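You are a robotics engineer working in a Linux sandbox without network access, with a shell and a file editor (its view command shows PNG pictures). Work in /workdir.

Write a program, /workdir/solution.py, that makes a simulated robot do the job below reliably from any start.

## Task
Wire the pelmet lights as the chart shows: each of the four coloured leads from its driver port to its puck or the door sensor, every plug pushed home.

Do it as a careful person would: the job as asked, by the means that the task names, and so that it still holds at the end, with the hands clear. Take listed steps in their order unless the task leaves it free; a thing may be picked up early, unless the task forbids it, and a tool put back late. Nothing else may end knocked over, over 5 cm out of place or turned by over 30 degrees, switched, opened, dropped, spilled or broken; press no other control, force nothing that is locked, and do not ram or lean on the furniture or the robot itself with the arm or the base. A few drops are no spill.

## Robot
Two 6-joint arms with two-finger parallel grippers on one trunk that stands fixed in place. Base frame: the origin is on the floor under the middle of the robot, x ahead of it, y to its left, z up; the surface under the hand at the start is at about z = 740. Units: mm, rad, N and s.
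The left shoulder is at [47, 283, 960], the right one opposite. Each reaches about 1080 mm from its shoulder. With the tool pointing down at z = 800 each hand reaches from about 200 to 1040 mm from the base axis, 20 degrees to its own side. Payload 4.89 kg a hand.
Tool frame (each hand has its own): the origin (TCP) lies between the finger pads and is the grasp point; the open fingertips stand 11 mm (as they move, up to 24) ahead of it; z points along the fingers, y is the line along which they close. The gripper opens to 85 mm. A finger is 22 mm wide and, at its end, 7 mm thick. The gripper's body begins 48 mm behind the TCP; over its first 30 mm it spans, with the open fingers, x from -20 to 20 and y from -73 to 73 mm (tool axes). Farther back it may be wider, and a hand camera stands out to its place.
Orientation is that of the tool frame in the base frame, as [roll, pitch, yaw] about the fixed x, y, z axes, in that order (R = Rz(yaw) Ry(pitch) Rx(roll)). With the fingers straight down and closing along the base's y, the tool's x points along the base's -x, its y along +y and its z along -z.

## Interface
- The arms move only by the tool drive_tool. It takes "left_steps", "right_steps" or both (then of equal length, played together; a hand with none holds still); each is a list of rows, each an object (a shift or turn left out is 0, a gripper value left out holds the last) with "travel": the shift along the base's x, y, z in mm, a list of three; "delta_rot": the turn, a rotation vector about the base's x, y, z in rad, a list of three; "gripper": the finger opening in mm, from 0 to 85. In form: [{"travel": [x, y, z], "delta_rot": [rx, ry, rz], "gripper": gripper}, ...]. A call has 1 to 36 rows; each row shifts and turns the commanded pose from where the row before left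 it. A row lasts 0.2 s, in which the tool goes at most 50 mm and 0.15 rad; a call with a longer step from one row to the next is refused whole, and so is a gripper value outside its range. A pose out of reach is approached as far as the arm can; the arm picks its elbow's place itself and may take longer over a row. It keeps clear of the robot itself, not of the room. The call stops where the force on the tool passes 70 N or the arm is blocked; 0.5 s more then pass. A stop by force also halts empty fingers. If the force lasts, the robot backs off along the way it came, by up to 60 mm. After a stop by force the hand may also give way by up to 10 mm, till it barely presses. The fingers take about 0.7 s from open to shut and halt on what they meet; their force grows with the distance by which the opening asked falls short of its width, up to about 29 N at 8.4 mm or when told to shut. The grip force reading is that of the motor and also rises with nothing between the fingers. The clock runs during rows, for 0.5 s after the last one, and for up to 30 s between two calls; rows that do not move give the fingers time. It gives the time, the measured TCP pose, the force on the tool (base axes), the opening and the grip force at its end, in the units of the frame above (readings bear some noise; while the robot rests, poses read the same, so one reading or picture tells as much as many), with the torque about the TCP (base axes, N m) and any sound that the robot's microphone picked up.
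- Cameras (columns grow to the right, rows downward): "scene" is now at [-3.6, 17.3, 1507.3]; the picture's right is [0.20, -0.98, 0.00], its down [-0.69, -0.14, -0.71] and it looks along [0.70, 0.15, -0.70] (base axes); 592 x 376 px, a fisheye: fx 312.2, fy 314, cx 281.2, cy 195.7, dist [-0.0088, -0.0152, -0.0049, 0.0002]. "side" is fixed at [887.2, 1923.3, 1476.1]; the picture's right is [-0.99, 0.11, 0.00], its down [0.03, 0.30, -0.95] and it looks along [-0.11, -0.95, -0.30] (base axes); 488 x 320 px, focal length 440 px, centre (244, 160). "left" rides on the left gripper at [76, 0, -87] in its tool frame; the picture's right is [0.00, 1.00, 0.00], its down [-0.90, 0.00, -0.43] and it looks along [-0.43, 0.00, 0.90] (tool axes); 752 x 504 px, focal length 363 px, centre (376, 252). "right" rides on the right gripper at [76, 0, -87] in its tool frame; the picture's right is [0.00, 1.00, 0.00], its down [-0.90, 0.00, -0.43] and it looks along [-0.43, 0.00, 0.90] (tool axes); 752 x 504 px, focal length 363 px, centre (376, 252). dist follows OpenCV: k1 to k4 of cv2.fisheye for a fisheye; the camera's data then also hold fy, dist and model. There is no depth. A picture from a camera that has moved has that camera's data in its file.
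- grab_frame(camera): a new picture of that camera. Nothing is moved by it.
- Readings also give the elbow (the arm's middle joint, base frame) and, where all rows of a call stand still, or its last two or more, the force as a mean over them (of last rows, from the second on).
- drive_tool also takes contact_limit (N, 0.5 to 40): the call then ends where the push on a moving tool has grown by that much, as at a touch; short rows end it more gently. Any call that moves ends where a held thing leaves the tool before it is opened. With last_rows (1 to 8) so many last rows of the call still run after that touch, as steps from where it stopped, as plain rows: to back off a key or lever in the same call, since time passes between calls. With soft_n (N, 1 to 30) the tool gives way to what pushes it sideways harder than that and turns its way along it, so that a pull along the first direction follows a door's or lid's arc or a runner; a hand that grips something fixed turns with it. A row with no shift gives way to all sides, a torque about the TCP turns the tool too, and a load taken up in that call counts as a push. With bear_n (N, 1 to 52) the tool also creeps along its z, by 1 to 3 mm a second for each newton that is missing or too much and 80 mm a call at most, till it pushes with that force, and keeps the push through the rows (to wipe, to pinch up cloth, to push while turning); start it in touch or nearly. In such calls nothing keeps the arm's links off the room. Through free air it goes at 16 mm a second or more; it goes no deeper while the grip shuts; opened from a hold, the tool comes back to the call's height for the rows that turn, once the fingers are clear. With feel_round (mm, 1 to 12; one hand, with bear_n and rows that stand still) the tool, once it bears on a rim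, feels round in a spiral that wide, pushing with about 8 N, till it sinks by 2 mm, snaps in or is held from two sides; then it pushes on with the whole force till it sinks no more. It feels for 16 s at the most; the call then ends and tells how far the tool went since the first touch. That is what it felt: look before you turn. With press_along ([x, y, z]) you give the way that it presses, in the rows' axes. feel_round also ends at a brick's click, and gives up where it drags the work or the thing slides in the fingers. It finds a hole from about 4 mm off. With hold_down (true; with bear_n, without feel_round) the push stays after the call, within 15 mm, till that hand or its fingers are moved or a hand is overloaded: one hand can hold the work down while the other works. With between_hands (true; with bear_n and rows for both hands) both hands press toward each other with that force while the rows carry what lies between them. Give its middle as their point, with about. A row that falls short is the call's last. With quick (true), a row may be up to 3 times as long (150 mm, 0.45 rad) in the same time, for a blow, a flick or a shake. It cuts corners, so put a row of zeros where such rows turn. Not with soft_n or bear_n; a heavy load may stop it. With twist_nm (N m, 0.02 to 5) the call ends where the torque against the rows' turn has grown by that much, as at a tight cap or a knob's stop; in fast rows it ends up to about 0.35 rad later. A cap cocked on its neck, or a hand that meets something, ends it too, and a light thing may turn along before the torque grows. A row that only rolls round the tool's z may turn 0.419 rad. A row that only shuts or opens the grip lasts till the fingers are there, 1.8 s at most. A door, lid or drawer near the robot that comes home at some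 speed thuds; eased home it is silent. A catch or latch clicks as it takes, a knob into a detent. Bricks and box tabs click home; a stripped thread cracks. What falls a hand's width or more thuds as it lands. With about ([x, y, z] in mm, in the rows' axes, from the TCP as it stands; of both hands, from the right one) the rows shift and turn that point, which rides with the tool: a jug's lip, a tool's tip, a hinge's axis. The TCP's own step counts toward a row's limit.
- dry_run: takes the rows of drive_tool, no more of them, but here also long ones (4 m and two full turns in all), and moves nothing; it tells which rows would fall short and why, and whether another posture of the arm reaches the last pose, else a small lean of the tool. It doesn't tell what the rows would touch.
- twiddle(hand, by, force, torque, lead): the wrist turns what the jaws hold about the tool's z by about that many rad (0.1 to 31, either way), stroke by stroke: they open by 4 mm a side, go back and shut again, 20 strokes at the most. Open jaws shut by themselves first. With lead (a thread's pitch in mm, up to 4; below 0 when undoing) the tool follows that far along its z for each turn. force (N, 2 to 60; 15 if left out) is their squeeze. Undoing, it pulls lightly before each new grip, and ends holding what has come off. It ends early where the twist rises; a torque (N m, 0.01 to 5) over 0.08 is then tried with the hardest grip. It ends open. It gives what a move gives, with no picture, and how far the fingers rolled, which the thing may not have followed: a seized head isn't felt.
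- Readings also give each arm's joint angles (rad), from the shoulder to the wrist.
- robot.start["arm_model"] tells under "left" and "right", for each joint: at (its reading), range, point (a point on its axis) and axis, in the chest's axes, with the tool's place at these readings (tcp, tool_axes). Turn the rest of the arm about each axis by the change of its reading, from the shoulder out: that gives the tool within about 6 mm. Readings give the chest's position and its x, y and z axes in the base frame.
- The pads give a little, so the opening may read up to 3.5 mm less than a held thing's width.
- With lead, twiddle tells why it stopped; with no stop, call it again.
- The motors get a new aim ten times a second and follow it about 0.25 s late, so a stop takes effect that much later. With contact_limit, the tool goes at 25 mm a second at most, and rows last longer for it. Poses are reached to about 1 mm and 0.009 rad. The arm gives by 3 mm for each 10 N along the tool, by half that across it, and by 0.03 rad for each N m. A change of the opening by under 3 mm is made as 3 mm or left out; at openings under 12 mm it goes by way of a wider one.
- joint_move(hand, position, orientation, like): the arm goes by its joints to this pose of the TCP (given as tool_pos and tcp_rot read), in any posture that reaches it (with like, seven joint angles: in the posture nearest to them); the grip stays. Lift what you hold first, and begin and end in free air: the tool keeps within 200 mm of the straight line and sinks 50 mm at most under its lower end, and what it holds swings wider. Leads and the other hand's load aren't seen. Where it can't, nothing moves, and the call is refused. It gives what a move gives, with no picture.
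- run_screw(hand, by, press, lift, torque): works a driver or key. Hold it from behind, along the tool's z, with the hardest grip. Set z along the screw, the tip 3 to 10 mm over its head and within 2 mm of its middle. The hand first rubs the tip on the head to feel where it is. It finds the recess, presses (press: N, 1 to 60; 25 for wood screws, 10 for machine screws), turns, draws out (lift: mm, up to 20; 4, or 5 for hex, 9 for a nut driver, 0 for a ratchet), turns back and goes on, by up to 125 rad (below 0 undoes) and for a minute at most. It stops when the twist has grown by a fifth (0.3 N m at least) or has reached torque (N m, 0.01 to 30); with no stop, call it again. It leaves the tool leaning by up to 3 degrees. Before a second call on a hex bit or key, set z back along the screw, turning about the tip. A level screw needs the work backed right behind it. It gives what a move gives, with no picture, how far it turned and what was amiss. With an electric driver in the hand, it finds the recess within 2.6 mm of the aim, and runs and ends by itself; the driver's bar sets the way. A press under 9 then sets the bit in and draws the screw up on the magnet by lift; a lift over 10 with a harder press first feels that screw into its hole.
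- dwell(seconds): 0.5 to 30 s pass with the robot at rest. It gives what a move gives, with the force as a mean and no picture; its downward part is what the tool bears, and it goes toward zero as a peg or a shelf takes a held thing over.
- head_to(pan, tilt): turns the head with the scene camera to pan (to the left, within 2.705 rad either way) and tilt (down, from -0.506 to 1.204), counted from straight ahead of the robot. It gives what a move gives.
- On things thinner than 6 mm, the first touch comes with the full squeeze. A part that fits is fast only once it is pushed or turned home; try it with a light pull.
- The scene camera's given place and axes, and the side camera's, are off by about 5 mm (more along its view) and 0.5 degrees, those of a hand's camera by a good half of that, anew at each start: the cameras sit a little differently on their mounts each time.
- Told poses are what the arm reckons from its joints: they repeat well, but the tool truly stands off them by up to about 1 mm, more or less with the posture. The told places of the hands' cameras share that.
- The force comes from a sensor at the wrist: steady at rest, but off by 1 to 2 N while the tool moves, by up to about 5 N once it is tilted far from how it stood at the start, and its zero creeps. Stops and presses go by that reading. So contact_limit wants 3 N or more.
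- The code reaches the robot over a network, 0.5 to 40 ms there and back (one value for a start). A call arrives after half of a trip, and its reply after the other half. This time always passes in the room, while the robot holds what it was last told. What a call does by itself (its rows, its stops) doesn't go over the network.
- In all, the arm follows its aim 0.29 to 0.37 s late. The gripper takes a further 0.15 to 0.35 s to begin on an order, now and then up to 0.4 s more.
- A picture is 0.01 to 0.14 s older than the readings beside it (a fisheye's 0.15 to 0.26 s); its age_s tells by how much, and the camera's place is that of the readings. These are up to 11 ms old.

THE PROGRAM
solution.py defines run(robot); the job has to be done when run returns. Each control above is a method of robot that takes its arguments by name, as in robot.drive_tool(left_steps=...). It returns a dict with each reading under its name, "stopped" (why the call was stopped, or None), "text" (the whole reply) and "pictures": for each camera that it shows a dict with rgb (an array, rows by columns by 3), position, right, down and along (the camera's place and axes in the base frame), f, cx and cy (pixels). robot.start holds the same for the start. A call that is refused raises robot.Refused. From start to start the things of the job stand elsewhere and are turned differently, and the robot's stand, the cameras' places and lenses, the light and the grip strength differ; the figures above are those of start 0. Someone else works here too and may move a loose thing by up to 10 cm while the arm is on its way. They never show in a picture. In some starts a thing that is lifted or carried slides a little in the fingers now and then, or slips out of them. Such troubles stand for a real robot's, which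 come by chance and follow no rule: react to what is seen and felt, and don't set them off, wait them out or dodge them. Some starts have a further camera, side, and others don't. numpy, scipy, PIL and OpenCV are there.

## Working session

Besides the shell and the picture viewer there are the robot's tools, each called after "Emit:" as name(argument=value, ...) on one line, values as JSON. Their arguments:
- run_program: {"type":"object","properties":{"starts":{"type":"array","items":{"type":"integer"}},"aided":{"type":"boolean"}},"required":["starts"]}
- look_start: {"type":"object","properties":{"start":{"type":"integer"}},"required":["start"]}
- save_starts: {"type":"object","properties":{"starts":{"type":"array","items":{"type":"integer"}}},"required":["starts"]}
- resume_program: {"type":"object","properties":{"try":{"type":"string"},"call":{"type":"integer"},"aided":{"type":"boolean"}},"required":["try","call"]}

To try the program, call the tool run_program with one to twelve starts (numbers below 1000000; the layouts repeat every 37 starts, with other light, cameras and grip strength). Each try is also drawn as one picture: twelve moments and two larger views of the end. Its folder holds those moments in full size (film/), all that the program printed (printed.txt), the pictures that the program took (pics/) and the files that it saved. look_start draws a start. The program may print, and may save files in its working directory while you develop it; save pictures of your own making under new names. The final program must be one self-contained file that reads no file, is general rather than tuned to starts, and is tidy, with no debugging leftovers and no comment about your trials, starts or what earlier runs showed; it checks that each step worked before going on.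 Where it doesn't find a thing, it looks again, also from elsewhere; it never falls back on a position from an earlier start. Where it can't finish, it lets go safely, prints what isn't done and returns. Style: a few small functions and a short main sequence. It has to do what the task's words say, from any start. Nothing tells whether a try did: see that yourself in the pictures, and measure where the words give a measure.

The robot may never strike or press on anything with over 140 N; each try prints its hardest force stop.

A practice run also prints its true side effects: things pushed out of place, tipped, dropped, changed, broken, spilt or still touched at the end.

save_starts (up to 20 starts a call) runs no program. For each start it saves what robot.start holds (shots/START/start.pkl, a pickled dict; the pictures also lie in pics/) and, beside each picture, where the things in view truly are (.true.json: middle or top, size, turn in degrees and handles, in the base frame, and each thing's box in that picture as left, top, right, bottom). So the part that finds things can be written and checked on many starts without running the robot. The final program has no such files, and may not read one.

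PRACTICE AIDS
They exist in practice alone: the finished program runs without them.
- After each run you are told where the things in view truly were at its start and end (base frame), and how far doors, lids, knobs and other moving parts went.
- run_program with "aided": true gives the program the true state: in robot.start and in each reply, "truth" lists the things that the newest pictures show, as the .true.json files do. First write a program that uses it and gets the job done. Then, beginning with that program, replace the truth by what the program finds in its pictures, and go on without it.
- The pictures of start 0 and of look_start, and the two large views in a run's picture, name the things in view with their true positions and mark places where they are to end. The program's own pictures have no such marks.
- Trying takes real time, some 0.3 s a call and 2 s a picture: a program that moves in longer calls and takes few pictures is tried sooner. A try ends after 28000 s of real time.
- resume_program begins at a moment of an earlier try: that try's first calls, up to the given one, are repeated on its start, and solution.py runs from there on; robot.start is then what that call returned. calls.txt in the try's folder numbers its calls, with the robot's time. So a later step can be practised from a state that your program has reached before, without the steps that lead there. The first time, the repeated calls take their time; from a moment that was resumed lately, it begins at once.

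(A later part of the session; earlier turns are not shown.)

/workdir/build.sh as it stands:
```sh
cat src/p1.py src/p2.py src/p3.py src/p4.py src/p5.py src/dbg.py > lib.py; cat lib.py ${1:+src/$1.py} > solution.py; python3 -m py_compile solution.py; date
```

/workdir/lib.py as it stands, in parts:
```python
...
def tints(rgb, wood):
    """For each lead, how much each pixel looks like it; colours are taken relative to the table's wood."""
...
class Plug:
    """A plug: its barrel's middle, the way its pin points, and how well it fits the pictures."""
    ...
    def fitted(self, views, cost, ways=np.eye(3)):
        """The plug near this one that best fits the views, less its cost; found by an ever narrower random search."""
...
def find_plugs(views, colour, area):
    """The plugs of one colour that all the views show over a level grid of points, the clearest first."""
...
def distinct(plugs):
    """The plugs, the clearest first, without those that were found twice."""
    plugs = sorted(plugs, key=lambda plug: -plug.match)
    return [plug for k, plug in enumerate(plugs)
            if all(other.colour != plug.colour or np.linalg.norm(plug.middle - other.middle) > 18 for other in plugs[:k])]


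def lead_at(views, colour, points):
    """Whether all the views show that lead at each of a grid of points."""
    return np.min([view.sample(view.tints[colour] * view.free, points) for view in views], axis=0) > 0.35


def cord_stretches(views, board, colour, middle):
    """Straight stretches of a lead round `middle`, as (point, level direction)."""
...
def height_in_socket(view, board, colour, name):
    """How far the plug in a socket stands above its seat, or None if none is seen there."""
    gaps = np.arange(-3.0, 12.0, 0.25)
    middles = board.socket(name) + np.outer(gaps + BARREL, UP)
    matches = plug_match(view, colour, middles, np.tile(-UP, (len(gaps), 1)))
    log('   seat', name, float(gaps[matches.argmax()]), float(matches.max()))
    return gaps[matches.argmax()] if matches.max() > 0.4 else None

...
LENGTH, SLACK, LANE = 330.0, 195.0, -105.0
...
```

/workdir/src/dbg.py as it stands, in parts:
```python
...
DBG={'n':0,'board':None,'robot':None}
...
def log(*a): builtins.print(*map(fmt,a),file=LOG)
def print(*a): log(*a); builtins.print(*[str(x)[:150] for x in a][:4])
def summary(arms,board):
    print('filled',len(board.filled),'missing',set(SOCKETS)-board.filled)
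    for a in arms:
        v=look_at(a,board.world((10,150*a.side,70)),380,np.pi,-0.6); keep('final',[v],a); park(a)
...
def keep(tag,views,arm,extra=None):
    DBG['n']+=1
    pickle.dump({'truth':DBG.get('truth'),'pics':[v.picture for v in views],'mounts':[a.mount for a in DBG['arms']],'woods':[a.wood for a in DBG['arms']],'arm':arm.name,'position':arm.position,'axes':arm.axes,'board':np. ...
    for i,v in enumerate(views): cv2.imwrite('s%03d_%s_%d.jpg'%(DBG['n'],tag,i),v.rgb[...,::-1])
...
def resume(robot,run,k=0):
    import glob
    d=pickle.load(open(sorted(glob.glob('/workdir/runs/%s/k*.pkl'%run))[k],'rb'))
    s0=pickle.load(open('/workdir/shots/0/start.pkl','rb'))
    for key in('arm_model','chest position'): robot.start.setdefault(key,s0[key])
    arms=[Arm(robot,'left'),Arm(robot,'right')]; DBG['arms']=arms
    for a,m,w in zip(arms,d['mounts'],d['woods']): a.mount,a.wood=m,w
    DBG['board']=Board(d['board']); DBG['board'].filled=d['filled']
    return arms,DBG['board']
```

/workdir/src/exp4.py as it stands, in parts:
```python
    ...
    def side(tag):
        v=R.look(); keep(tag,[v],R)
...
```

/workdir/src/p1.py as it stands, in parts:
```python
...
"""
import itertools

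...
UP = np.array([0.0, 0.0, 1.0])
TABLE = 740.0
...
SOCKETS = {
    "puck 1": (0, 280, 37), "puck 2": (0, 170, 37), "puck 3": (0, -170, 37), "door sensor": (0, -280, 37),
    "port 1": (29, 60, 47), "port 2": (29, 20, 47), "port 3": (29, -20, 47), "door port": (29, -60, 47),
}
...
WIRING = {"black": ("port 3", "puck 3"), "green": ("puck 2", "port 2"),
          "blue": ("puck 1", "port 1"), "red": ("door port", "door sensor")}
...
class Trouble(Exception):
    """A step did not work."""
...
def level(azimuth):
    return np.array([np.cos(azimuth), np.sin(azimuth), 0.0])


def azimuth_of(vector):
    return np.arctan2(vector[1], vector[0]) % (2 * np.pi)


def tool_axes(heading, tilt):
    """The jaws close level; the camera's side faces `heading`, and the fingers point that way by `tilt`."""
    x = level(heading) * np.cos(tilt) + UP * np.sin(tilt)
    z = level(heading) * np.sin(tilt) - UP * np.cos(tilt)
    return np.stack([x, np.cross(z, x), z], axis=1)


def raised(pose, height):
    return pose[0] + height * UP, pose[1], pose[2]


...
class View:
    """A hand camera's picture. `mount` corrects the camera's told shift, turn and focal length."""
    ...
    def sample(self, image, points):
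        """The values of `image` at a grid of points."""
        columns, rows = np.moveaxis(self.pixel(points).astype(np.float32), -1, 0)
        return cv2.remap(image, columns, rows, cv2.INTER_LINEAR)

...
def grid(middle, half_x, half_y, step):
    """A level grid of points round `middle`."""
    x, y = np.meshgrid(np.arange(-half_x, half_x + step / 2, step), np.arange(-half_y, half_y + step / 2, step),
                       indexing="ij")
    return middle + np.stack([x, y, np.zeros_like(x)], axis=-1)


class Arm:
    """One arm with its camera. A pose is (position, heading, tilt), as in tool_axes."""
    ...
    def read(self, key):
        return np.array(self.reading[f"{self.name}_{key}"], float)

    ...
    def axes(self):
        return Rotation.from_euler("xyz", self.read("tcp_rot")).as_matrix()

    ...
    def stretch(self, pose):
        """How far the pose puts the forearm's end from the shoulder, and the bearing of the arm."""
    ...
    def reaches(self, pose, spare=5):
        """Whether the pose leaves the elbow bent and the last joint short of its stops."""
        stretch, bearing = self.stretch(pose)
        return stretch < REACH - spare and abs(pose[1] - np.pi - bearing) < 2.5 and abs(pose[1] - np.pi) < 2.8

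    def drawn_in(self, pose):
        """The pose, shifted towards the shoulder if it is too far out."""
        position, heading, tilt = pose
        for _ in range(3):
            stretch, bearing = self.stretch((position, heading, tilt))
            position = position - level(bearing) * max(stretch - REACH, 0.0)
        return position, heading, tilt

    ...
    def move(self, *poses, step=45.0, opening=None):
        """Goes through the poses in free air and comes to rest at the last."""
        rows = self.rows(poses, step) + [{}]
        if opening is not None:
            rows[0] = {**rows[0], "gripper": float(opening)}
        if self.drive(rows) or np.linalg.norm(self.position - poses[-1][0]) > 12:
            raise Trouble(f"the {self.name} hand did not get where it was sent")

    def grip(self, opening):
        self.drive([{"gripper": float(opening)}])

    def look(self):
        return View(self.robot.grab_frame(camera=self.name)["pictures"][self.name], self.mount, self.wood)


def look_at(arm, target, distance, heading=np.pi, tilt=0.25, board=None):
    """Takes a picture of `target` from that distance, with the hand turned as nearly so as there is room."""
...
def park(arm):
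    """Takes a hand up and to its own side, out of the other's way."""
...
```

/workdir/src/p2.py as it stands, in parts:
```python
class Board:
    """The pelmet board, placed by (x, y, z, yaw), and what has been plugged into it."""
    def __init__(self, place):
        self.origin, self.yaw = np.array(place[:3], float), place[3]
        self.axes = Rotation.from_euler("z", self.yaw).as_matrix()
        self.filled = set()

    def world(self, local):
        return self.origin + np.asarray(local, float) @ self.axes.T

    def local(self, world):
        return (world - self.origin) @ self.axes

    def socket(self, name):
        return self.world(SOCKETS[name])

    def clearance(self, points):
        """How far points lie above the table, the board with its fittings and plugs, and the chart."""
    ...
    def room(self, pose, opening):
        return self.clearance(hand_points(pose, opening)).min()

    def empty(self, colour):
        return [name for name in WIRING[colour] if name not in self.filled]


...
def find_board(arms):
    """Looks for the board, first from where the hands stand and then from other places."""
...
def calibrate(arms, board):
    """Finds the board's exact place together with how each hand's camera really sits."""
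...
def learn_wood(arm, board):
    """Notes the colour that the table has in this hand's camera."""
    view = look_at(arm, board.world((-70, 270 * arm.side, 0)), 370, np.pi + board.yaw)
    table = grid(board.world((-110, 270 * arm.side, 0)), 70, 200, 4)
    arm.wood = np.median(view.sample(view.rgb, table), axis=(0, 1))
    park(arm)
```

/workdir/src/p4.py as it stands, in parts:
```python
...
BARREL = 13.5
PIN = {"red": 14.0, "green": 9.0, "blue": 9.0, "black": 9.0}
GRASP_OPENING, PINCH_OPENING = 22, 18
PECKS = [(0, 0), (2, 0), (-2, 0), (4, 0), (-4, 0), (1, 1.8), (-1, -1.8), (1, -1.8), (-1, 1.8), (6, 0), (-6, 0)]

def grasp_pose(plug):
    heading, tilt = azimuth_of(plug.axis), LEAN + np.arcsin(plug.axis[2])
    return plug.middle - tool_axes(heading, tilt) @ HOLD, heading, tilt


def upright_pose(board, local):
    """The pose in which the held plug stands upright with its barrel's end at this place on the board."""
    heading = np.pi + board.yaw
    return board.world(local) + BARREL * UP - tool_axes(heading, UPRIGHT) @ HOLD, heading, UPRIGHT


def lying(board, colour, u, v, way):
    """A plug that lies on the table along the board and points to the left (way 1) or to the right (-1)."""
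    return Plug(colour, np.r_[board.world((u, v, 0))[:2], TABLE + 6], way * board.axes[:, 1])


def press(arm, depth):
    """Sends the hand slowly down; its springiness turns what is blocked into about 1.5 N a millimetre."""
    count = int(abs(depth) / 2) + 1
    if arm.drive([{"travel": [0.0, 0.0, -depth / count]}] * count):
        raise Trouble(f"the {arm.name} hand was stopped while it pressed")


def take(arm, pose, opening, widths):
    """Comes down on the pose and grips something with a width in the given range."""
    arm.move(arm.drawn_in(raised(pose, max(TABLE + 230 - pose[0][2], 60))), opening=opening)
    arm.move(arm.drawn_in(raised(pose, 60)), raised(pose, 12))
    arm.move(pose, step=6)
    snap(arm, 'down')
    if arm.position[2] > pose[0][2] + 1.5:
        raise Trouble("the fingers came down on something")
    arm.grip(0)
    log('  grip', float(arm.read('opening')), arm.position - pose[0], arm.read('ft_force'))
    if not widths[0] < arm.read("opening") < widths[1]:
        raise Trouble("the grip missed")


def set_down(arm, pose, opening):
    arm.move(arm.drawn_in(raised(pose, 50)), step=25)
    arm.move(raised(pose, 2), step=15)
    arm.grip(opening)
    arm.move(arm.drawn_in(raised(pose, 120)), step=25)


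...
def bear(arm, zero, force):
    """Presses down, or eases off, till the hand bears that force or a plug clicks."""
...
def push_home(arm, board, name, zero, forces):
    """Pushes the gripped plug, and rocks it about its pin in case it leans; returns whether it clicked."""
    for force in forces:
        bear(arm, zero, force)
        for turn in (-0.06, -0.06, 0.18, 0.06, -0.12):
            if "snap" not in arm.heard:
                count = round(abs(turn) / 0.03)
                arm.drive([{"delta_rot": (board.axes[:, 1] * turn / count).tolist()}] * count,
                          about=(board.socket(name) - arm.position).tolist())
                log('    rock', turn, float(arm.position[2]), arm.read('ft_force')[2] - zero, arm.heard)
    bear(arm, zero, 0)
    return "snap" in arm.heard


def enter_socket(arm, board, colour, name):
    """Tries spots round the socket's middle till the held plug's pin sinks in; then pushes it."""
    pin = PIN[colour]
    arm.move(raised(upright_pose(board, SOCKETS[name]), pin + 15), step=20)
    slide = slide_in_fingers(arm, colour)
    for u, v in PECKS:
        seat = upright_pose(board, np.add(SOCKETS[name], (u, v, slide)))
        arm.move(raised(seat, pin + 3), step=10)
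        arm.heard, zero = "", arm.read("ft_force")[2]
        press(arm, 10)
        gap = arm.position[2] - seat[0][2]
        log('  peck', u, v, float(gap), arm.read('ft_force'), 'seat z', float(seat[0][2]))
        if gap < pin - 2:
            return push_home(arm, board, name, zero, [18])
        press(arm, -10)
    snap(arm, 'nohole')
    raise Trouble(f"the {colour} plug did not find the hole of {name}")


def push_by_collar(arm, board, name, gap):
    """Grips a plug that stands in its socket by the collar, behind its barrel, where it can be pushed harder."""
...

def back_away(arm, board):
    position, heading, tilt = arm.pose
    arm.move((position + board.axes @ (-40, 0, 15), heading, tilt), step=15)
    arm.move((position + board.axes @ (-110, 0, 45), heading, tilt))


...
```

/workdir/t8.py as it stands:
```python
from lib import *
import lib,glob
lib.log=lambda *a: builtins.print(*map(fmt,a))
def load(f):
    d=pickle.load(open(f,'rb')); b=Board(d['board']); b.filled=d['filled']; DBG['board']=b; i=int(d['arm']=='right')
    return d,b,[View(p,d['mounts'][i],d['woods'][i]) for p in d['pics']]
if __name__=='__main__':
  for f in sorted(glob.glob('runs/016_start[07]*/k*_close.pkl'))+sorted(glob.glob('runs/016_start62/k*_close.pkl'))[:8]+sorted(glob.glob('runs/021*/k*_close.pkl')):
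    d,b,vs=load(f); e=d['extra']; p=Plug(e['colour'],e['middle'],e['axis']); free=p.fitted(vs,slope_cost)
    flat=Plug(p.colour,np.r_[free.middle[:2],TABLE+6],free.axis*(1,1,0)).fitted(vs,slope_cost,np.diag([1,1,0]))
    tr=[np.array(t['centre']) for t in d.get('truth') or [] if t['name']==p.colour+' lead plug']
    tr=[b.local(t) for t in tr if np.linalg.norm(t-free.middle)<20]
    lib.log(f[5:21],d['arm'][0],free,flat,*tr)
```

View /workdir/viz/a.png

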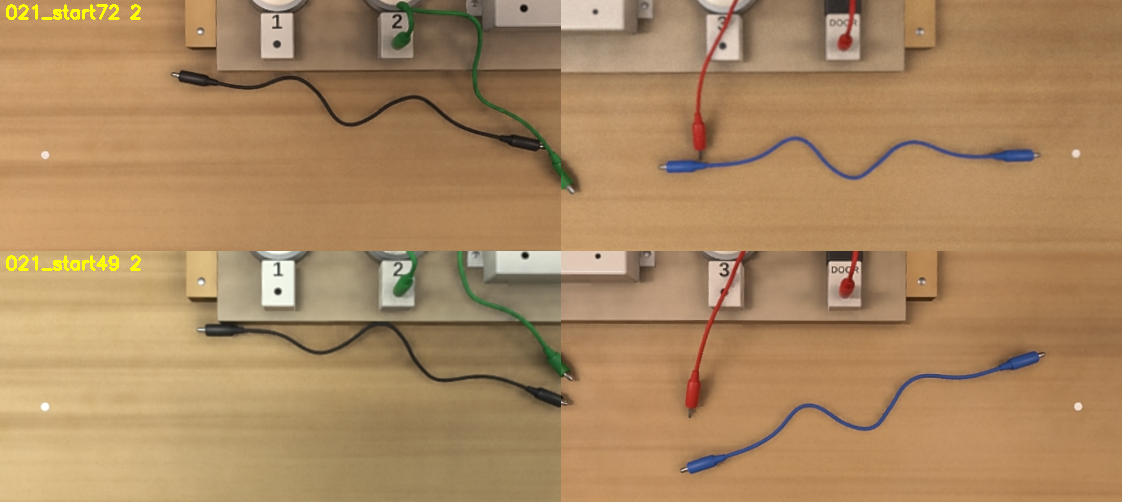

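```bash
cd /workdir; python3 - <<'E'
s=open('src/p4.py').read()
a=s.index('def back_away')
s=s[:a]+'''def stand_back(board, name, aside=0.0):
    """A pose in front of a socket from which the hand's camera sees the plug in it."""
    return upright_pose(board, np.add(SOCKETS[name], (-110, aside, 55)))


def back_away(arm, board, name):
    position, heading, tilt = arm.pose
    arm.move((position + board.axes @ (-40, 0, 15), heading, tilt), step=15)
    arm.move(stand_back(board, name))


def make_sure(arm, board, colour, name):
    """Looks at a socket, and pushes its plug on if it stands proud. Notes what is there."""
    for aside in (0, 30, -30, 0):
        arm.move(stand_back(board, name, aside), opening=GRASP_OPENING)
        view = arm.look()
        keep('seat', [view], arm, (colour, name))
        gap = height_in_socket(view, board, colour, name)
        if gap is not None and gap < 2.6:
            break
        if gap is not None:
            push_by_collar(arm, board, name, gap)
            back_away(arm, board, name)
    board.gaps[name] = gap


def plug_in(arm, board, job):
    """Picks the job's plug up and pushes it home. If that fails, the plug is laid down again."""
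    front = upright_pose(board, (-70, SOCKETS[job.socket][1], 85))
    take(arm, grasp_pose(job.plug), GRASP_OPENING, (9, 14.5))
    arm.move(*map(arm.drawn_in, job.path()), front, step=20)
    try:
        enter_socket(arm, board, job.plug.colour, job.socket)
    except Trouble:
        if arm.read("opening") > 9:
            arm.move(raised(arm.pose, 20), front, step=20)
            set_down(arm, arm.drawn_in(grasp_pose(job.resting_place())), GRASP_OPENING)
        raise
    arm.grip(GRASP_OPENING)
    back_away(arm, board, job.socket)
    make_sure(arm, board, job.plug.colour, job.socket)
'''
s=s.replace('''def upright_pose(board, local):
    """The pose in which the held plug stands upright with its barrel's end at this place on the board."""
    heading = np.pi + board.yaw
''','''def upright_pose(board, local, turn=0.0):
    """The pose in which the held plug stands upright with its barrel's end at this place on the board."""
    heading = np.pi + board.yaw + turn
''')
s=s.replace('''def set_down''','''def set_down''').replace("pose[0][2] + 1.5:","pose[0][2] + 3.0:")
s=s.replace('''def press(arm''','''def trailing(board, colour, anchor, u, way):
    """The free plug of a lead that arches out of the socket `anchor`, as it comes to rest by itself."""
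    x, y, _ = SOCKETS[anchor]
    v = y + way * np.sqrt(SPAN ** 2 - (u - x) ** 2)
    heading = board.yaw + np.arctan2(v - y, u - x) + way * 0.45
    return Plug(colour, lying(board, colour, u, v, way).middle, level(heading))


def press(arm''',1)
s=s.replace("GRASP_OPENING, PINCH_OPENING = 22, 18","GRASP_OPENING, PINCH_OPENING = 22, 18\nLANE, SPAN = -125.0, 228.0")
s=s.replace('''    bear(arm, zero, 0)
    return "snap" in arm.heard
''','''    bear(arm, zero, 0)
''').replace("in case it leans; returns whether it clicked.","in case it leans, till it clicks.").replace('''            return push_home(arm, board, name, zero, [18])''','''            push_home(arm, board, name, zero, [18])
            return''')
open('src/p4.py','w').write(s)

s=open('src/p2.py').read()
s=s.replace('''        self.filled = set()
''','''        self.gaps = dict.fromkeys(SOCKETS)

    @property
    def filled(self):
        """The sockets with a plug in them; `gaps` tells how far each plug stands above its seat."""
        return [name for name, gap in self.gaps.items() if gap is not None]
''')
open('src/p2.py','w').write(s)
s=open('src/dbg.py').read()
s=s.replace("DBG['board'].filled=d['filled']","DBG['board'].gaps.update(dict.fromkeys(d['filled'],0.0))").replace("set(SOCKETS)-board.filled","[(n,g) for n,g in board.gaps.items() if g is None or g>2.6]")
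open('src/dbg.py','w').write(s)
s=open('t8.py').read().replace("b.filled=d['filled']","b.gaps.update(dict.fromkeys(d['filled'],0.0))"); open('t8.py','w').write(s)
E
cat > src/p5.py <<'E'


def is_loose(board, plug):
    """Whether this is neither a plug that stands in a socket nor the black door sensor."""
    u, v, _ = board.local(plug.middle)
    sensor = plug.colour == "black" and 22 < u < 82 and abs(v + 280) < 22
    return not sensor and board.clearance(plug.middle) > -14 and all(
        np.linalg.norm(plug.middle - board.socket(name) - BARREL * UP) > 12 for name in board.filled)


def settled(plug):
    """The plug, put to rest on the table if it lies so within what the cameras can tell."""
    slope = plug.axis[2] if plug.axis[2] < -0.1 else 0.0
    height = TABLE + 6 - BARREL * slope
    if plug.middle[2] < height + 3.5 and -0.4 < plug.axis[2] < 0.17:
        return Plug(plug.colour, np.r_[plug.middle[:2], height], np.r_[plug.axis[:2], slope], plug.match)
    return plug


def survey(arms, board, u, turn):
    """Each hand views its half of the table twice; returns the pairs of views and the loose plugs in them."""
    pairs, plugs = [], []
    for arm in arms:
        middle = board.world((u, 250 * arm.side, 6))
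        heading = np.pi + board.yaw + turn * arm.side
        pairs.append([look_at(arm, middle, 380, heading, tilt, board) for tilt in (0.25, -0.15)])
        keep('survey', pairs[-1], arm)
        park(arm)
        for colour in filter(board.empty, WIRING):
            plugs += find_plugs(pairs[-1], colour, grid(middle, 190, 350, 1.0))
    return pairs, [settled(plug) for plug in distinct(plugs) if is_loose(board, plug)]


def close_views(arm, board, target):
    return [look_at(arm, target, 320, np.pi + board.yaw + turn * arm.side, tilt, board)
            for turn, tilt in ((0.0, -0.4), (0.9, -0.3), (0.0, 0.2))][::-1]


def crowding(views, board, colour, pose, opening):
    """How much of the other loose leads lies where the fingertips would close."""
    x, y, z = np.mgrid[-13:14:2, -opening / 2 - 10:opening / 2 + 11:2, -10:27:2].reshape(3, 14, -1)
    points = pose[0] + np.stack([x, y, z], axis=-1) @ tool_axes(*pose[1:]).T
    return sum(np.sum(lead_at(views, other, points) & (points[..., 2] > TABLE))
               for other in WIRING if other != colour and board.empty(other))


def lies_on_top(pairs, plugs):
    """Whether a picture shows the cord between these plugs unbroken, with no other lead across it."""
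    for view, _ in pairs:
        _, parts = cv2.connectedComponents((view.tints[plugs[0].colour] > 0.45).astype(np.uint8))
        ends = view.sample(parts.astype(np.float32), np.array([[plug.middle for plug in plugs]]))
        if len(plugs) == 2 and 0 < ends.min() == ends.max():
            return True
    return False


class Job:
    """A loose plug and its socket. Of a loose lead, a plug that points to the left gets the left socket."""

    def __init__(self, board, plug):
        self.board, self.plug, empty = board, plug, board.empty(plug.colour)
        self.first = len(empty) == 2
        self.socket = empty[int(self.first and plug.axis @ board.axes[:, 1] < 0)]
        self.way = 1 if self.socket == WIRING[plug.colour][0] else -1

    def path(self):
        """Poses that lift the plug. A loose lead is peeled off the table, and laid out again beside the socket."""
        start, end = self.board.local(self.plug.middle)[1], SOCKETS[self.socket][1]
        stations = (start, 150, 180), (start, 200, 280), (end, 215, 280), (end, 70, 180), (end, -10, 95)
        return [raised(grasp_pose(self.plug), 45)] + [
            upright_pose(self.board, (LANE, v - self.way * back, z), -self.way * np.pi / 2)
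            for v, back, z in stations if self.first]

    def hand(self, arms, spare=5):
        """The hand that can most easily pick up the plug and take it to the socket, if there is one."""
        ends = grasp_pose(self.plug), upright_pose(self.board, SOCKETS[self.socket])
        able = [arm for arm in arms if all(arm.reaches(pose, spare) for pose in ends)
                and all(arm.reaches(pose, -30) for pose in self.path())]
        if able and self.board.room(ends[0], GRASP_OPENING) > 0:
            return min(able, key=lambda arm: max(arm.stretch(pose)[0] for pose in ends))
        return None

    def awkwardness(self, arms, pairs, opening=GRASP_OPENING, spare=5):
        """0 if the plug can be picked up at once; more if it is crowded by other leads or out of reach."""
        crowd = max(crowding(pair, self.board, self.plug.colour, grasp_pose(self.plug), opening) for pair in pairs)
        return min(crowd, 200) + 300 * (self.hand(arms, spare) is None)

    def sequel(self):
        """The job that is expected to follow when this is a lead's first plug."""
        board = copy.deepcopy(self.board)
        board.gaps[self.socket] = 0.0
        return Job(board, trailing(board, self.plug.colour, self.socket, LANE + 15, -self.way))

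    def resting_place(self):
        v = SOCKETS[self.socket][1] + 50 * self.way
        return lying(self.board, self.plug.colour, LANE, v, self.way) if self.first else self.plug

    def spots(self):
        """Places to which the plug could be moved."""
        colour, lanes = self.plug.colour, np.arange(-160, -69, 10)
        if not self.first:
            return [trailing(self.board, colour, WIRING[colour][self.way > 0], u, self.way) for u in lanes]
        places = np.clip(self.board.local(self.plug.middle)[1] + self.way * np.arange(20, 200, 30), -500, 500)
        return [lying(self.board, colour, u, v, self.way) for u in lanes[::2] for v in places]


def best_pinch(arm, board, views, plug):
    """A pose from which the fingers can pinch the lead from above, as near to the plug as they find room."""
    best, least = None, np.inf
    for point, way in [(plug.middle, plug.axis)] + cord_stretches(views, board, plug.colour, plug.middle):
        pose = np.r_[point[:2], max(point[2] + 14.5, TABLE + 24.5)], np.pi / 2 + (azimuth_of(way) - np.pi / 2) % np.pi, 0.0
        cost = np.linalg.norm(point - plug.middle)
        cost += 40 * (10 < cost < 38)
        if cost < least and arm.reaches(pose) and board.room(pose, PINCH_OPENING) > 0:
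            cost += 5 * crowding(views, board, plug.colour, pose, PINCH_OPENING)
            if cost < least:
                best, least = pose, cost
    if best is None:
        raise Trouble(f"there is no room to pinch the {plug.colour} lead")
    log('  pinch', board.local(best[0]), float(np.degrees(best[1])), float(least))
    return best


def carried(pinch, plug, spot):
    """Where the pinching hand has to go to take the plug to the spot."""
    turn = (azimuth_of(spot.axis) - azimuth_of(plug.axis) + np.pi) % (2 * np.pi) - np.pi
    position = spot.middle + Rotation.from_euler("z", turn).apply(pinch[0] - plug.middle)
    return np.r_[position[:2], max(position[2], TABLE + 24.5)], pinch[1] + turn, 0.0


def lay_clear(arm, arms, job, views, pairs):
    """Moves a plug that cannot be picked up where it lies to a place where it can."""
    board, plug = job.board, job.plug
    position, heading, _ = best_pinch(arm, board, views, plug)
    plans = []
    for spot in job.spots():
        shift = np.linalg.norm(spot.middle - plug.middle)
        cost = 0.1 * shift + 3 * max(25 - shift, 0) + 0.2 * abs(board.local(spot.middle)[0] - LANE)
        cost += Job(board, spot).awkwardness(arms, pairs, 50, 20)
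        for half_turns in (0, -1, 1):
            pinch = position, heading + half_turns * np.pi, 0.0
            goal = carried(pinch, plug, spot)
            if arm.reaches(pinch) and arm.reaches(goal):
                plans.append((cost + abs(pinch[1] + goal[1] - 2 * np.pi), pinch, goal, spot))
    if not plans:
        raise Trouble(f"the {arm.name} hand cannot take the {plug.colour} plug to a clear place")
    cost, pinch, goal, spot = min(plans, key=lambda plan: plan[0])
    log('  lay', spot, float(cost))
    take(arm, pinch, PINCH_OPENING, (1, 14.5))
    arm.move(arm.drawn_in(raised(pinch, 50)), step=20)
    set_down(arm, goal, GRASP_OPENING)


def work_on(arms, job, pairs, tries):
    """Looks closely at the job's plug; plugs it in, or first lays it where it can be picked up."""
    board, above = job.board, (job.plug.middle + 20 * UP, np.pi, 0.0)
    arm = job.hand(arms) or min(arms, key=lambda arm: arm.stretch(above)[0])
    views = close_views(arm, board, job.plug.middle)
    keep('close', views, arm, job.plug)
    job = Job(board, settled(job.plug.fitted(views, slope_cost)))
    awkwardness = job.awkwardness([arm], [views], spare=0)
    log(' close', arm.name, job.plug, 'awk', awkwardness, 'room', float(board.room(grasp_pose(job.plug), GRASP_OPENING)), [a.stretch(grasp_pose(job.plug))[0] for a in arms])
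    if job.plug.match < 0.45:
        raise Trouble(f"the {job.plug.colour} plug is no longer where it was seen")
    if awkwardness < (5, 30, 250)[tries % 3]:
        plug_in(arm, board, job)
    else:
        lay_clear(arm, arms, job, views, pairs)


def next_job(arms, board, tries):
    """Views the table, from elsewhere too if need be, and picks a plug: first that of a half-wired lead."""
    begun = [colour for colour in WIRING if len(board.empty(colour)) == 1]
    for u, turn in ((-60, 0.0), (60, 0.0), (-110, 0.6)):
        pairs, plugs = survey(arms, board, u, turn)
        log('T%d' % arms[1].reading['time'], plugs)
        if any(plug.colour in begun or not begun for plug in plugs):
            break

    def cost(job):
        colour = job.plug.colour
        cost = 400 * (tries[colour] // 3) + job.awkwardness(arms, pairs)
        if job.first:
            cost += 1000 + 0.15 * job.sequel().awkwardness(arms, pairs, 70)
            cost += 40 * (not lies_on_top(pairs, [plug for plug in plugs if plug.colour == colour]))
            log('    opt', job.plug, job.socket, job.awkwardness(arms, pairs), job.sequel().awkwardness(arms, pairs, 70), lies_on_top(pairs, [plug for plug in plugs if plug.colour == colour]))
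        return cost

    if not plugs:
        raise Trouble("no loose plug was found")
    return min((Job(board, plug) for plug in plugs), key=cost), pairs


def let_go(arms):
    for arm in arms:
        if arm.read("opening") < GRASP_OPENING - 3:
            arm.grip(GRASP_OPENING)
        park(arm)


def inspect(arms, board):
    """Looks at every socket once more, each hand on its own side."""
    for arm in arms:
        names = sorted((name for name in SOCKETS if SOCKETS[name][1] * arm.side > 0), key=lambda name: -abs(SOCKETS[name][1]))
        arm.move(raised(stand_back(board, names[0]), 120))
        for name in names:
            make_sure(arm, board, next(colour for colour in WIRING if name in WIRING[colour]), name)
        park(arm)


def wire(arms, board):
    """Works on one plug after the other, looking at the table anew each time."""
    tries = dict.fromkeys(WIRING, 0)
    for _ in range(18):
        filled = len(board.filled)
        try:
            if filled == len(SOCKETS):
                inspect(arms, board)
                if len(board.filled) == filled:
                    return
            job, pairs = next_job(arms, board, tries)
            log('JOB', job.plug.colour, job.socket, 'first' if job.first else 'second')
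            tries[job.plug.colour] += 1
            work_on(arms, job, pairs, tries[job.plug.colour] - 1)
            if len(board.filled) > filled:
                tries[job.plug.colour] = 0
        except Trouble as trouble:
            print("Setback:", trouble)
        let_go(arms)


def run(robot):
    arms = [Arm(robot, "left"), Arm(robot, "right")]
    board = find_board(arms)
    let_go(arms)
    board = calibrate(arms, board)
    DBG.update(arms=arms, board=board)
    for arm in arms:
        learn_wood(arm, board)
    wire(arms, board)
    summary(arms, board)
E
sed -i 's/^import itertools/import copy\nimport itertools/' src/p1.py; sh build.sh
cat > t6.py <<'E'
from t8 import *
for f in sorted(glob.glob('runs/01[12]_start*/survey.pkl'))[:14]:
    d=pickle.load(open(f,'rb')); b=Board(d['board']); DBG['board']=b; st=int(f.split('start')[1].split('/')[0]); t0=time.time()
    class R: start=pickle.load(open(f'shots/{st%37}/start.pkl','rb'))
    arms=[Arm(R,'left'),Arm(R,'right')]; pairs=[]; plugs=[]
    for k,side in((0,1),(2,-1)):
        v=View(*d['views'][k]); wood=np.median(v.sample(v.rgb,grid(b.world((-110,270*side,0)),70,200,4)).reshape(-1,3),0)
        pairs.append([View(*d['views'][k+i],wood) for i in(0,1)])
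        for c in WIRING: plugs+=find_plugs(pairs[-1],c,grid(b.world((-60,250*side,6)),190,350,1.0))
    plugs=[settled(p) for p in distinct(plugs) if is_loose(b,p)]
    out=[]
    for c in WIRING:
        ps=sorted([p for p in plugs if p.colour==c],key=lambda p:-p.middle[1])
        out.append(c+('^' if lies_on_top(pairs,ps) else '_')+' '.join(' %s%d/%d'%((Job(b,p).hand(arms) or R).__dict__.get('name','-')[0],Job(b,p).awkwardness(arms,pairs),Job(b,p).sequel().awkwardness(arms,pairs,70)) for p in ps))
    lib.log(st,b.origin[:2].round(),' | '.join(out))
E
python3 t6.py
```

```text
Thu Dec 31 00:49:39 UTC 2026
0 [824. -60.] black^ l0/6  r0/37 | green^ l0/46  r0/12 | blue^ -300/34  r0/0 | red^ r0/62  r0/200
62 [ 874. -109.] black_ l0/106  -300/200 | green_ -300/200  r0/496 | blue_ -402/191  r0/415 | red^ r0/0  r58/0
38 [724. -60.] black^ l0/38  r0/97 | green^ l0/141  l0/75 | blue_ l0/93  -500/35 | red^ r0/0  r0/48
39 [774. -60.] black^ l0/200  r0/134 | green^ l0/97  r0/0 | blue^ -335/175  -300/0 | red^ r0/0  r0/0
40 [725. -11.] black^ -300/63  -300/0 | green^ l0/0  l22/0 | blue^ l0/17  r0/54 | red^ -300/22  r0/0
43 [ 824. -111.] black_ l55/81  r0/0 | green^ l0/0  -304/49 | blue_ -300/200  r0/82 | red^ r0/0  r0/0
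49 [874. -60.] black^ l32/0  -300/0 | green_ l0/350  -300/0 | blue^ -300/197  r0/40 | red^ r0/114  r0/0
50 [824.  39.] black_ l0/0  -300/200 | green_ l0/0  l0/177 | blue_ -500/200  r0/200 | red^ -300/1  r22/0
53 [775.  40.] black^ l0/2  r0/200 | green^ l0/200  l0/0 | blue_ -300/91  r0/0 | red^ r0/0  r34/0
54 [824. -10.] black_ l0/53  r0/0 | green^ l42/105  r0/63 | blue_ -375/200  r0/66 | red^ r0/0  r0/0
61 [775. -10.] black^ l0/200  r0/0 | green^ l0/200  -300/56 | blue_ l0/29  r0/40 | red_ r0/19  r0/102
66 [725. -60.] black^ l0/0  r54/200 | green_ l16/0  l0/39 | blue^ l0/200  r0/62 | red^ -300/0  r0/26
70 [875.  89.] black^ l0/500  -300/500 | green^ l0/200  l0/97 | blue_ l152/200  r0/25 | red^ l0/1  r55/200
72 [775. -59.] black_ l0/141  r0/0 | green^ l0/163  -487/0 | blue^ -300/200  r0/66 | red^ r0/21  r0/200
```

Emit:
run_program(starts=[62,72,49,50,70,40], aided=true)

```text
start 62: the program ran to its end; ended at 1114 s after 666 calls; force stops 0; side effects: none; picture: runs/022_start62/film.png
truly, at the start (base frame, mm): blue lighting lead middle [812.0, -433.0, 743.0]; blue lead plug middle [833.0, -269.0, 746.0], turned -6.0 degrees; blue lead plug middle [780.0, -596.0, 746.0], turned 171.0 degrees; green lighting lead middle [812.0, 73.0, 744.0]; green lead plug middle [783.0, -91.0, 746.0], turned -9.0 degrees; green lead plug middle [830.0, 236.0, 746.0], turned 175.0 degrees; black lighting lead middle [772.0, 108.0, 744.0]; black lead plug middle [708.0, 259.0, 746.0], turned 20.0 degrees; red lighting lead middle [802.0, -336.0, 744.0]; red lead plug middle [799.0, -166.0, 746.0], turned 0.0 degrees
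truly, at the end (base frame, mm): blue lighting lead middle [912.0, 50.0, 831.0]; blue lead plug middle [874.0, 170.0, 790.0], turned -153.0 degrees; blue lead plug middle [903.0, -50.0, 800.0], turned -171.0 degrees; green lighting lead middle [898.0, -6.0, 795.0]; green lead plug middle [903.0, -90.0, 800.0], turned -8.0 degrees; green lead plug middle [785.0, 71.0, 746.0], turned 70.0 degrees; black lighting lead middle [890.0, -185.0, 807.0]; black lead plug middle [874.0, -281.0, 791.0], turned -33.0 degrees; black lead plug middle [904.0, -131.0, 803.0], turned 9.0 degrees; red lighting lead middle [914.0, -274.0, 839.0]; red lead plug middle [903.0, -170.0, 800.0], turned 8.0 degrees; red lead plug middle [874.0, -390.0, 788.0], turned -78.0 degrees
filled 7 missing [('puck 2', None)]

start 72: the program ran to its end; ended at 770 s after 471 calls; force stops 0; side effects: none; picture: runs/022_start72/film.png
truly, at the start (base frame, mm): blue lighting lead middle [668.0, -348.0, 743.0]; blue lead plug middle [660.0, -182.0, 746.0], turned 1.0 degrees; blue lead plug middle [669.0, -515.0, 746.0], turned -178.0 degrees; green lighting lead middle [715.0, 193.0, 744.0]; green lead plug middle [743.0, 29.0, 746.0], turned 12.0 degrees; green lead plug middle [678.0, 355.0, 746.0], turned -169.0 degrees; black lighting lead middle [720.0, 140.0, 743.0]; black lead plug middle [681.0, -22.0, 746.0], turned 168.0 degrees; black lead plug middle [746.0, 305.0, 746.0], turned -12.0 degrees; red lighting lead middle [710.0, -272.0, 743.0]; red lead plug middle [708.0, -103.0, 746.0], turned -1.0 degrees; red lead plug middle [705.0, -440.0, 746.0], turned 180.0 degrees
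truly, at the end (base frame, mm): blue lighting lead middle [810.0, 103.0, 833.0]; blue lead plug middle [773.0, 220.0, 790.0], turned -163.0 degrees; blue lead plug middle [803.0, 0.0, 800.0], turned -171.0 degrees; green lighting lead middle [828.0, 57.0, 841.0]; green lead plug middle [804.0, -40.0, 801.0], turned -26.0 degrees; green lead plug middle [774.0, 110.0, 790.0], turned -9.0 degrees; black lighting lead middle [823.0, -176.0, 841.0]; black lead plug middle [774.0, -230.0, 790.0], turned 179.0 degrees; black lead plug middle [803.0, -80.0, 801.0], turned -148.0 degrees; red lighting lead middle [821.0, -232.0, 841.0]; red lead plug middle [803.0, -120.0, 798.0], turned -13.0 degrees; red lead plug middle [774.0, -340.0, 788.0], turned -125.0 degrees
filled 8 missing []

start 49: the program ran to its end; ended at 717 s after 427 calls; force stops 0; side effects: none; picture: runs/022_start49/film.png
truly, at the start (base frame, mm): blue lighting lead middle [768.0, -359.0, 743.0]; blue lead plug middle [712.0, -202.0, 746.0], turned 18.0 degrees; green lighting lead middle [813.0, 216.0, 743.0]; green lead plug middle [818.0, 49.0, 746.0], turned 179.0 degrees; green lead plug middle [799.0, 381.0, 746.0], turned 3.0 degrees; black lighting lead middle [810.0, 146.0, 744.0]; black lead plug middle [767.0, -17.0, 746.0], turned 169.0 degrees; black lead plug middle [834.0, 310.0, 746.0], turned -7.0 degrees; red lighting lead middle [836.0, -262.0, 743.0]; red lead plug middle [829.0, -93.0, 746.0], turned 2.0 degrees; red lead plug middle [839.0, -430.0, 746.0], turned -178.0 degrees
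truly, at the end (base frame, mm): blue lighting lead middle [917.0, 104.0, 837.0]; blue lead plug middle [874.0, 220.0, 790.0], turned -128.0 degrees; blue lead plug middle [903.0, 0.0, 800.0], turned 172.0 degrees; green lighting lead middle [923.0, 54.0, 842.0]; green lead plug middle [903.0, -40.0, 800.0], turned -43.0 degrees; green lead plug middle [874.0, 110.0, 791.0], turned 9.0 degrees; black lighting lead middle [920.0, -180.0, 839.0]; black lead plug middle [874.0, -230.0, 791.0], turned 176.0 degrees; black lead plug middle [903.0, -80.0, 802.0], turned -141.0 degrees; red lighting lead middle [917.0, -241.0, 843.0]; red lead plug middle [903.0, -120.0, 798.0], turned -124.0 degrees; red lead plug middle [874.0, -340.0, 788.0], turned 173.0 degrees
Setback: the grip missed
filled 8 missing []

start 50: the program ran to its end; ended at 705 s after 412 calls; force stops 0; side effects: none; picture: runs/022_start50/film.png
truly, at the start (base frame, mm): blue lighting lead middle [752.0, -256.0, 743.0]; blue lead plug middle [788.0, -94.0, 746.0], turned -14.0 degrees; blue lead plug middle [709.0, -417.0, 746.0], turned 166.0 degrees; green lighting lead middle [749.0, 258.0, 744.0]; green lead plug middle [753.0, 93.0, 746.0], turned 3.0 degrees; green lead plug middle [740.0, 423.0, 746.0], turned -178.0 degrees; black lighting lead middle [705.0, 340.0, 745.0]; black lead plug middle [721.0, 178.0, 746.0], turned -178.0 degrees; black lead plug middle [678.0, 501.0, 746.0], turned 6.0 degrees; red lighting lead middle [773.0, -189.0, 748.0]; red lead plug middle [789.0, -21.0, 746.0], turned -6.0 degrees; red lead plug middle [752.0, -356.0, 746.0], turned 174.0 degrees
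truly, at the end (base frame, mm): blue lighting lead middle [862.0, 199.0, 832.0]; blue lead plug middle [825.0, 319.0, 790.0], turned -169.0 degrees; blue lead plug middle [853.0, 100.0, 800.0], turned -179.0 degrees; green lighting lead middle [880.0, 151.0, 839.0]; green lead plug middle [853.0, 59.0, 800.0], turned -33.0 degrees; green lead plug middle [825.0, 210.0, 791.0], turned -5.0 degrees; black lighting lead middle [871.0, -75.0, 823.0]; black lead plug middle [823.0, -131.0, 792.0], turned -8.0 degrees; black lead plug middle [853.0, 19.0, 800.0], turned -166.0 degrees; red lighting lead middle [863.0, -123.0, 837.0]; red lead plug middle [853.0, -20.0, 798.0], turned 0.0 degrees
filled 8 missing []

start 70: the program ran to its end; ended at 775 s after 464 calls; force stops 0; side effects: none; picture: runs/022_start70/film.png
truly, at the start (base frame, mm): blue lighting lead middle [756.0, -122.0, 743.0]; blue lead plug middle [768.0, 43.0, 746.0], turned -2.0 degrees; blue lead plug middle [751.0, -289.0, 746.0], turned 177.0 degrees; green lighting lead middle [824.0, 288.0, 743.0]; green lead plug middle [830.0, 121.0, 746.0], turned -177.0 degrees; black lighting lead middle [761.0, 296.0, 743.0]; black lead plug middle [781.0, 130.0, 746.0], turned -172.0 degrees; black lead plug middle [734.0, 460.0, 746.0], turned 8.0 degrees; red lighting lead middle [758.0, -48.0, 746.0]; red lead plug middle [746.0, 121.0, 746.0], turned 3.0 degrees; red lead plug middle [766.0, -216.0, 746.0], turned -177.0 degrees
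truly, at the end (base frame, mm): blue lighting lead middle [913.0, 258.0, 839.0]; blue lead plug middle [873.0, 370.0, 791.0], turned -55.0 degrees; blue lead plug middle [903.0, 150.0, 800.0], turned 176.0 degrees; green lighting lead middle [908.0, 175.0, 825.0]; green lead plug middle [903.0, 110.0, 800.0], turned -176.0 degrees; green lead plug middle [875.0, 260.0, 792.0], turned -126.0 degrees; black lighting lead middle [900.0, 14.0, 812.0]; black lead plug middle [874.0, -80.0, 790.0], turned -53.0 degrees; black lead plug middle [903.0, 70.0, 801.0], turned 3.0 degrees; red lighting lead middle [913.0, -73.0, 838.0]; red lead plug middle [903.0, 30.0, 798.0], turned 6.0 degrees
filled 8 missing []

start 40: the program ran to its end; ended at 669 s after 408 calls; force stops 0; side effects: none; picture: runs/022_start40/film.png
truly, at the start (base frame, mm): blue lighting lead middle [594.0, -242.0, 743.0]; blue lead plug middle [569.0, -77.0, 746.0], turned 7.0 degrees; blue lead plug middle [611.0, -407.0, 746.0], turned -173.0 degrees; green lighting lead middle [643.0, 262.0, 743.0]; green lead plug middle [651.0, 96.0, 746.0], turned -176.0 degrees; green lead plug middle [627.0, 427.0, 746.0], turned 4.0 degrees; black lighting lead middle [687.0, 126.0, 744.0]; black lead plug middle [692.0, -41.0, 746.0], turned 0.0 degrees; black lead plug middle [693.0, 291.0, 746.0], turned 179.0 degrees; red lighting lead middle [686.0, -290.0, 743.0]; red lead plug middle [679.0, -121.0, 746.0], turned 1.0 degrees; red lead plug middle [686.0, -458.0, 746.0], turned -179.0 degrees
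truly, at the end (base frame, mm): blue lighting lead middle [766.0, 173.0, 835.0]; blue lead plug middle [724.0, 270.0, 790.0], turned -2.0 degrees; blue lead plug middle [754.0, 50.0, 801.0], turned -52.0 degrees; green lighting lead middle [777.0, 106.0, 839.0]; green lead plug middle [754.0, 10.0, 800.0], turned -28.0 degrees; green lead plug middle [724.0, 160.0, 790.0], turned -1.0 degrees; black lighting lead middle [768.0, -122.0, 848.0]; black lead plug middle [724.0, -180.0, 790.0], turned -169.0 degrees; black lead plug middle [753.0, -30.0, 800.0], turned -106.0 degrees; red lighting lead middle [764.0, -190.0, 845.0]; red lead plug middle [753.0, -70.0, 799.0], turned -164.0 degrees
filled 8 missing []
```

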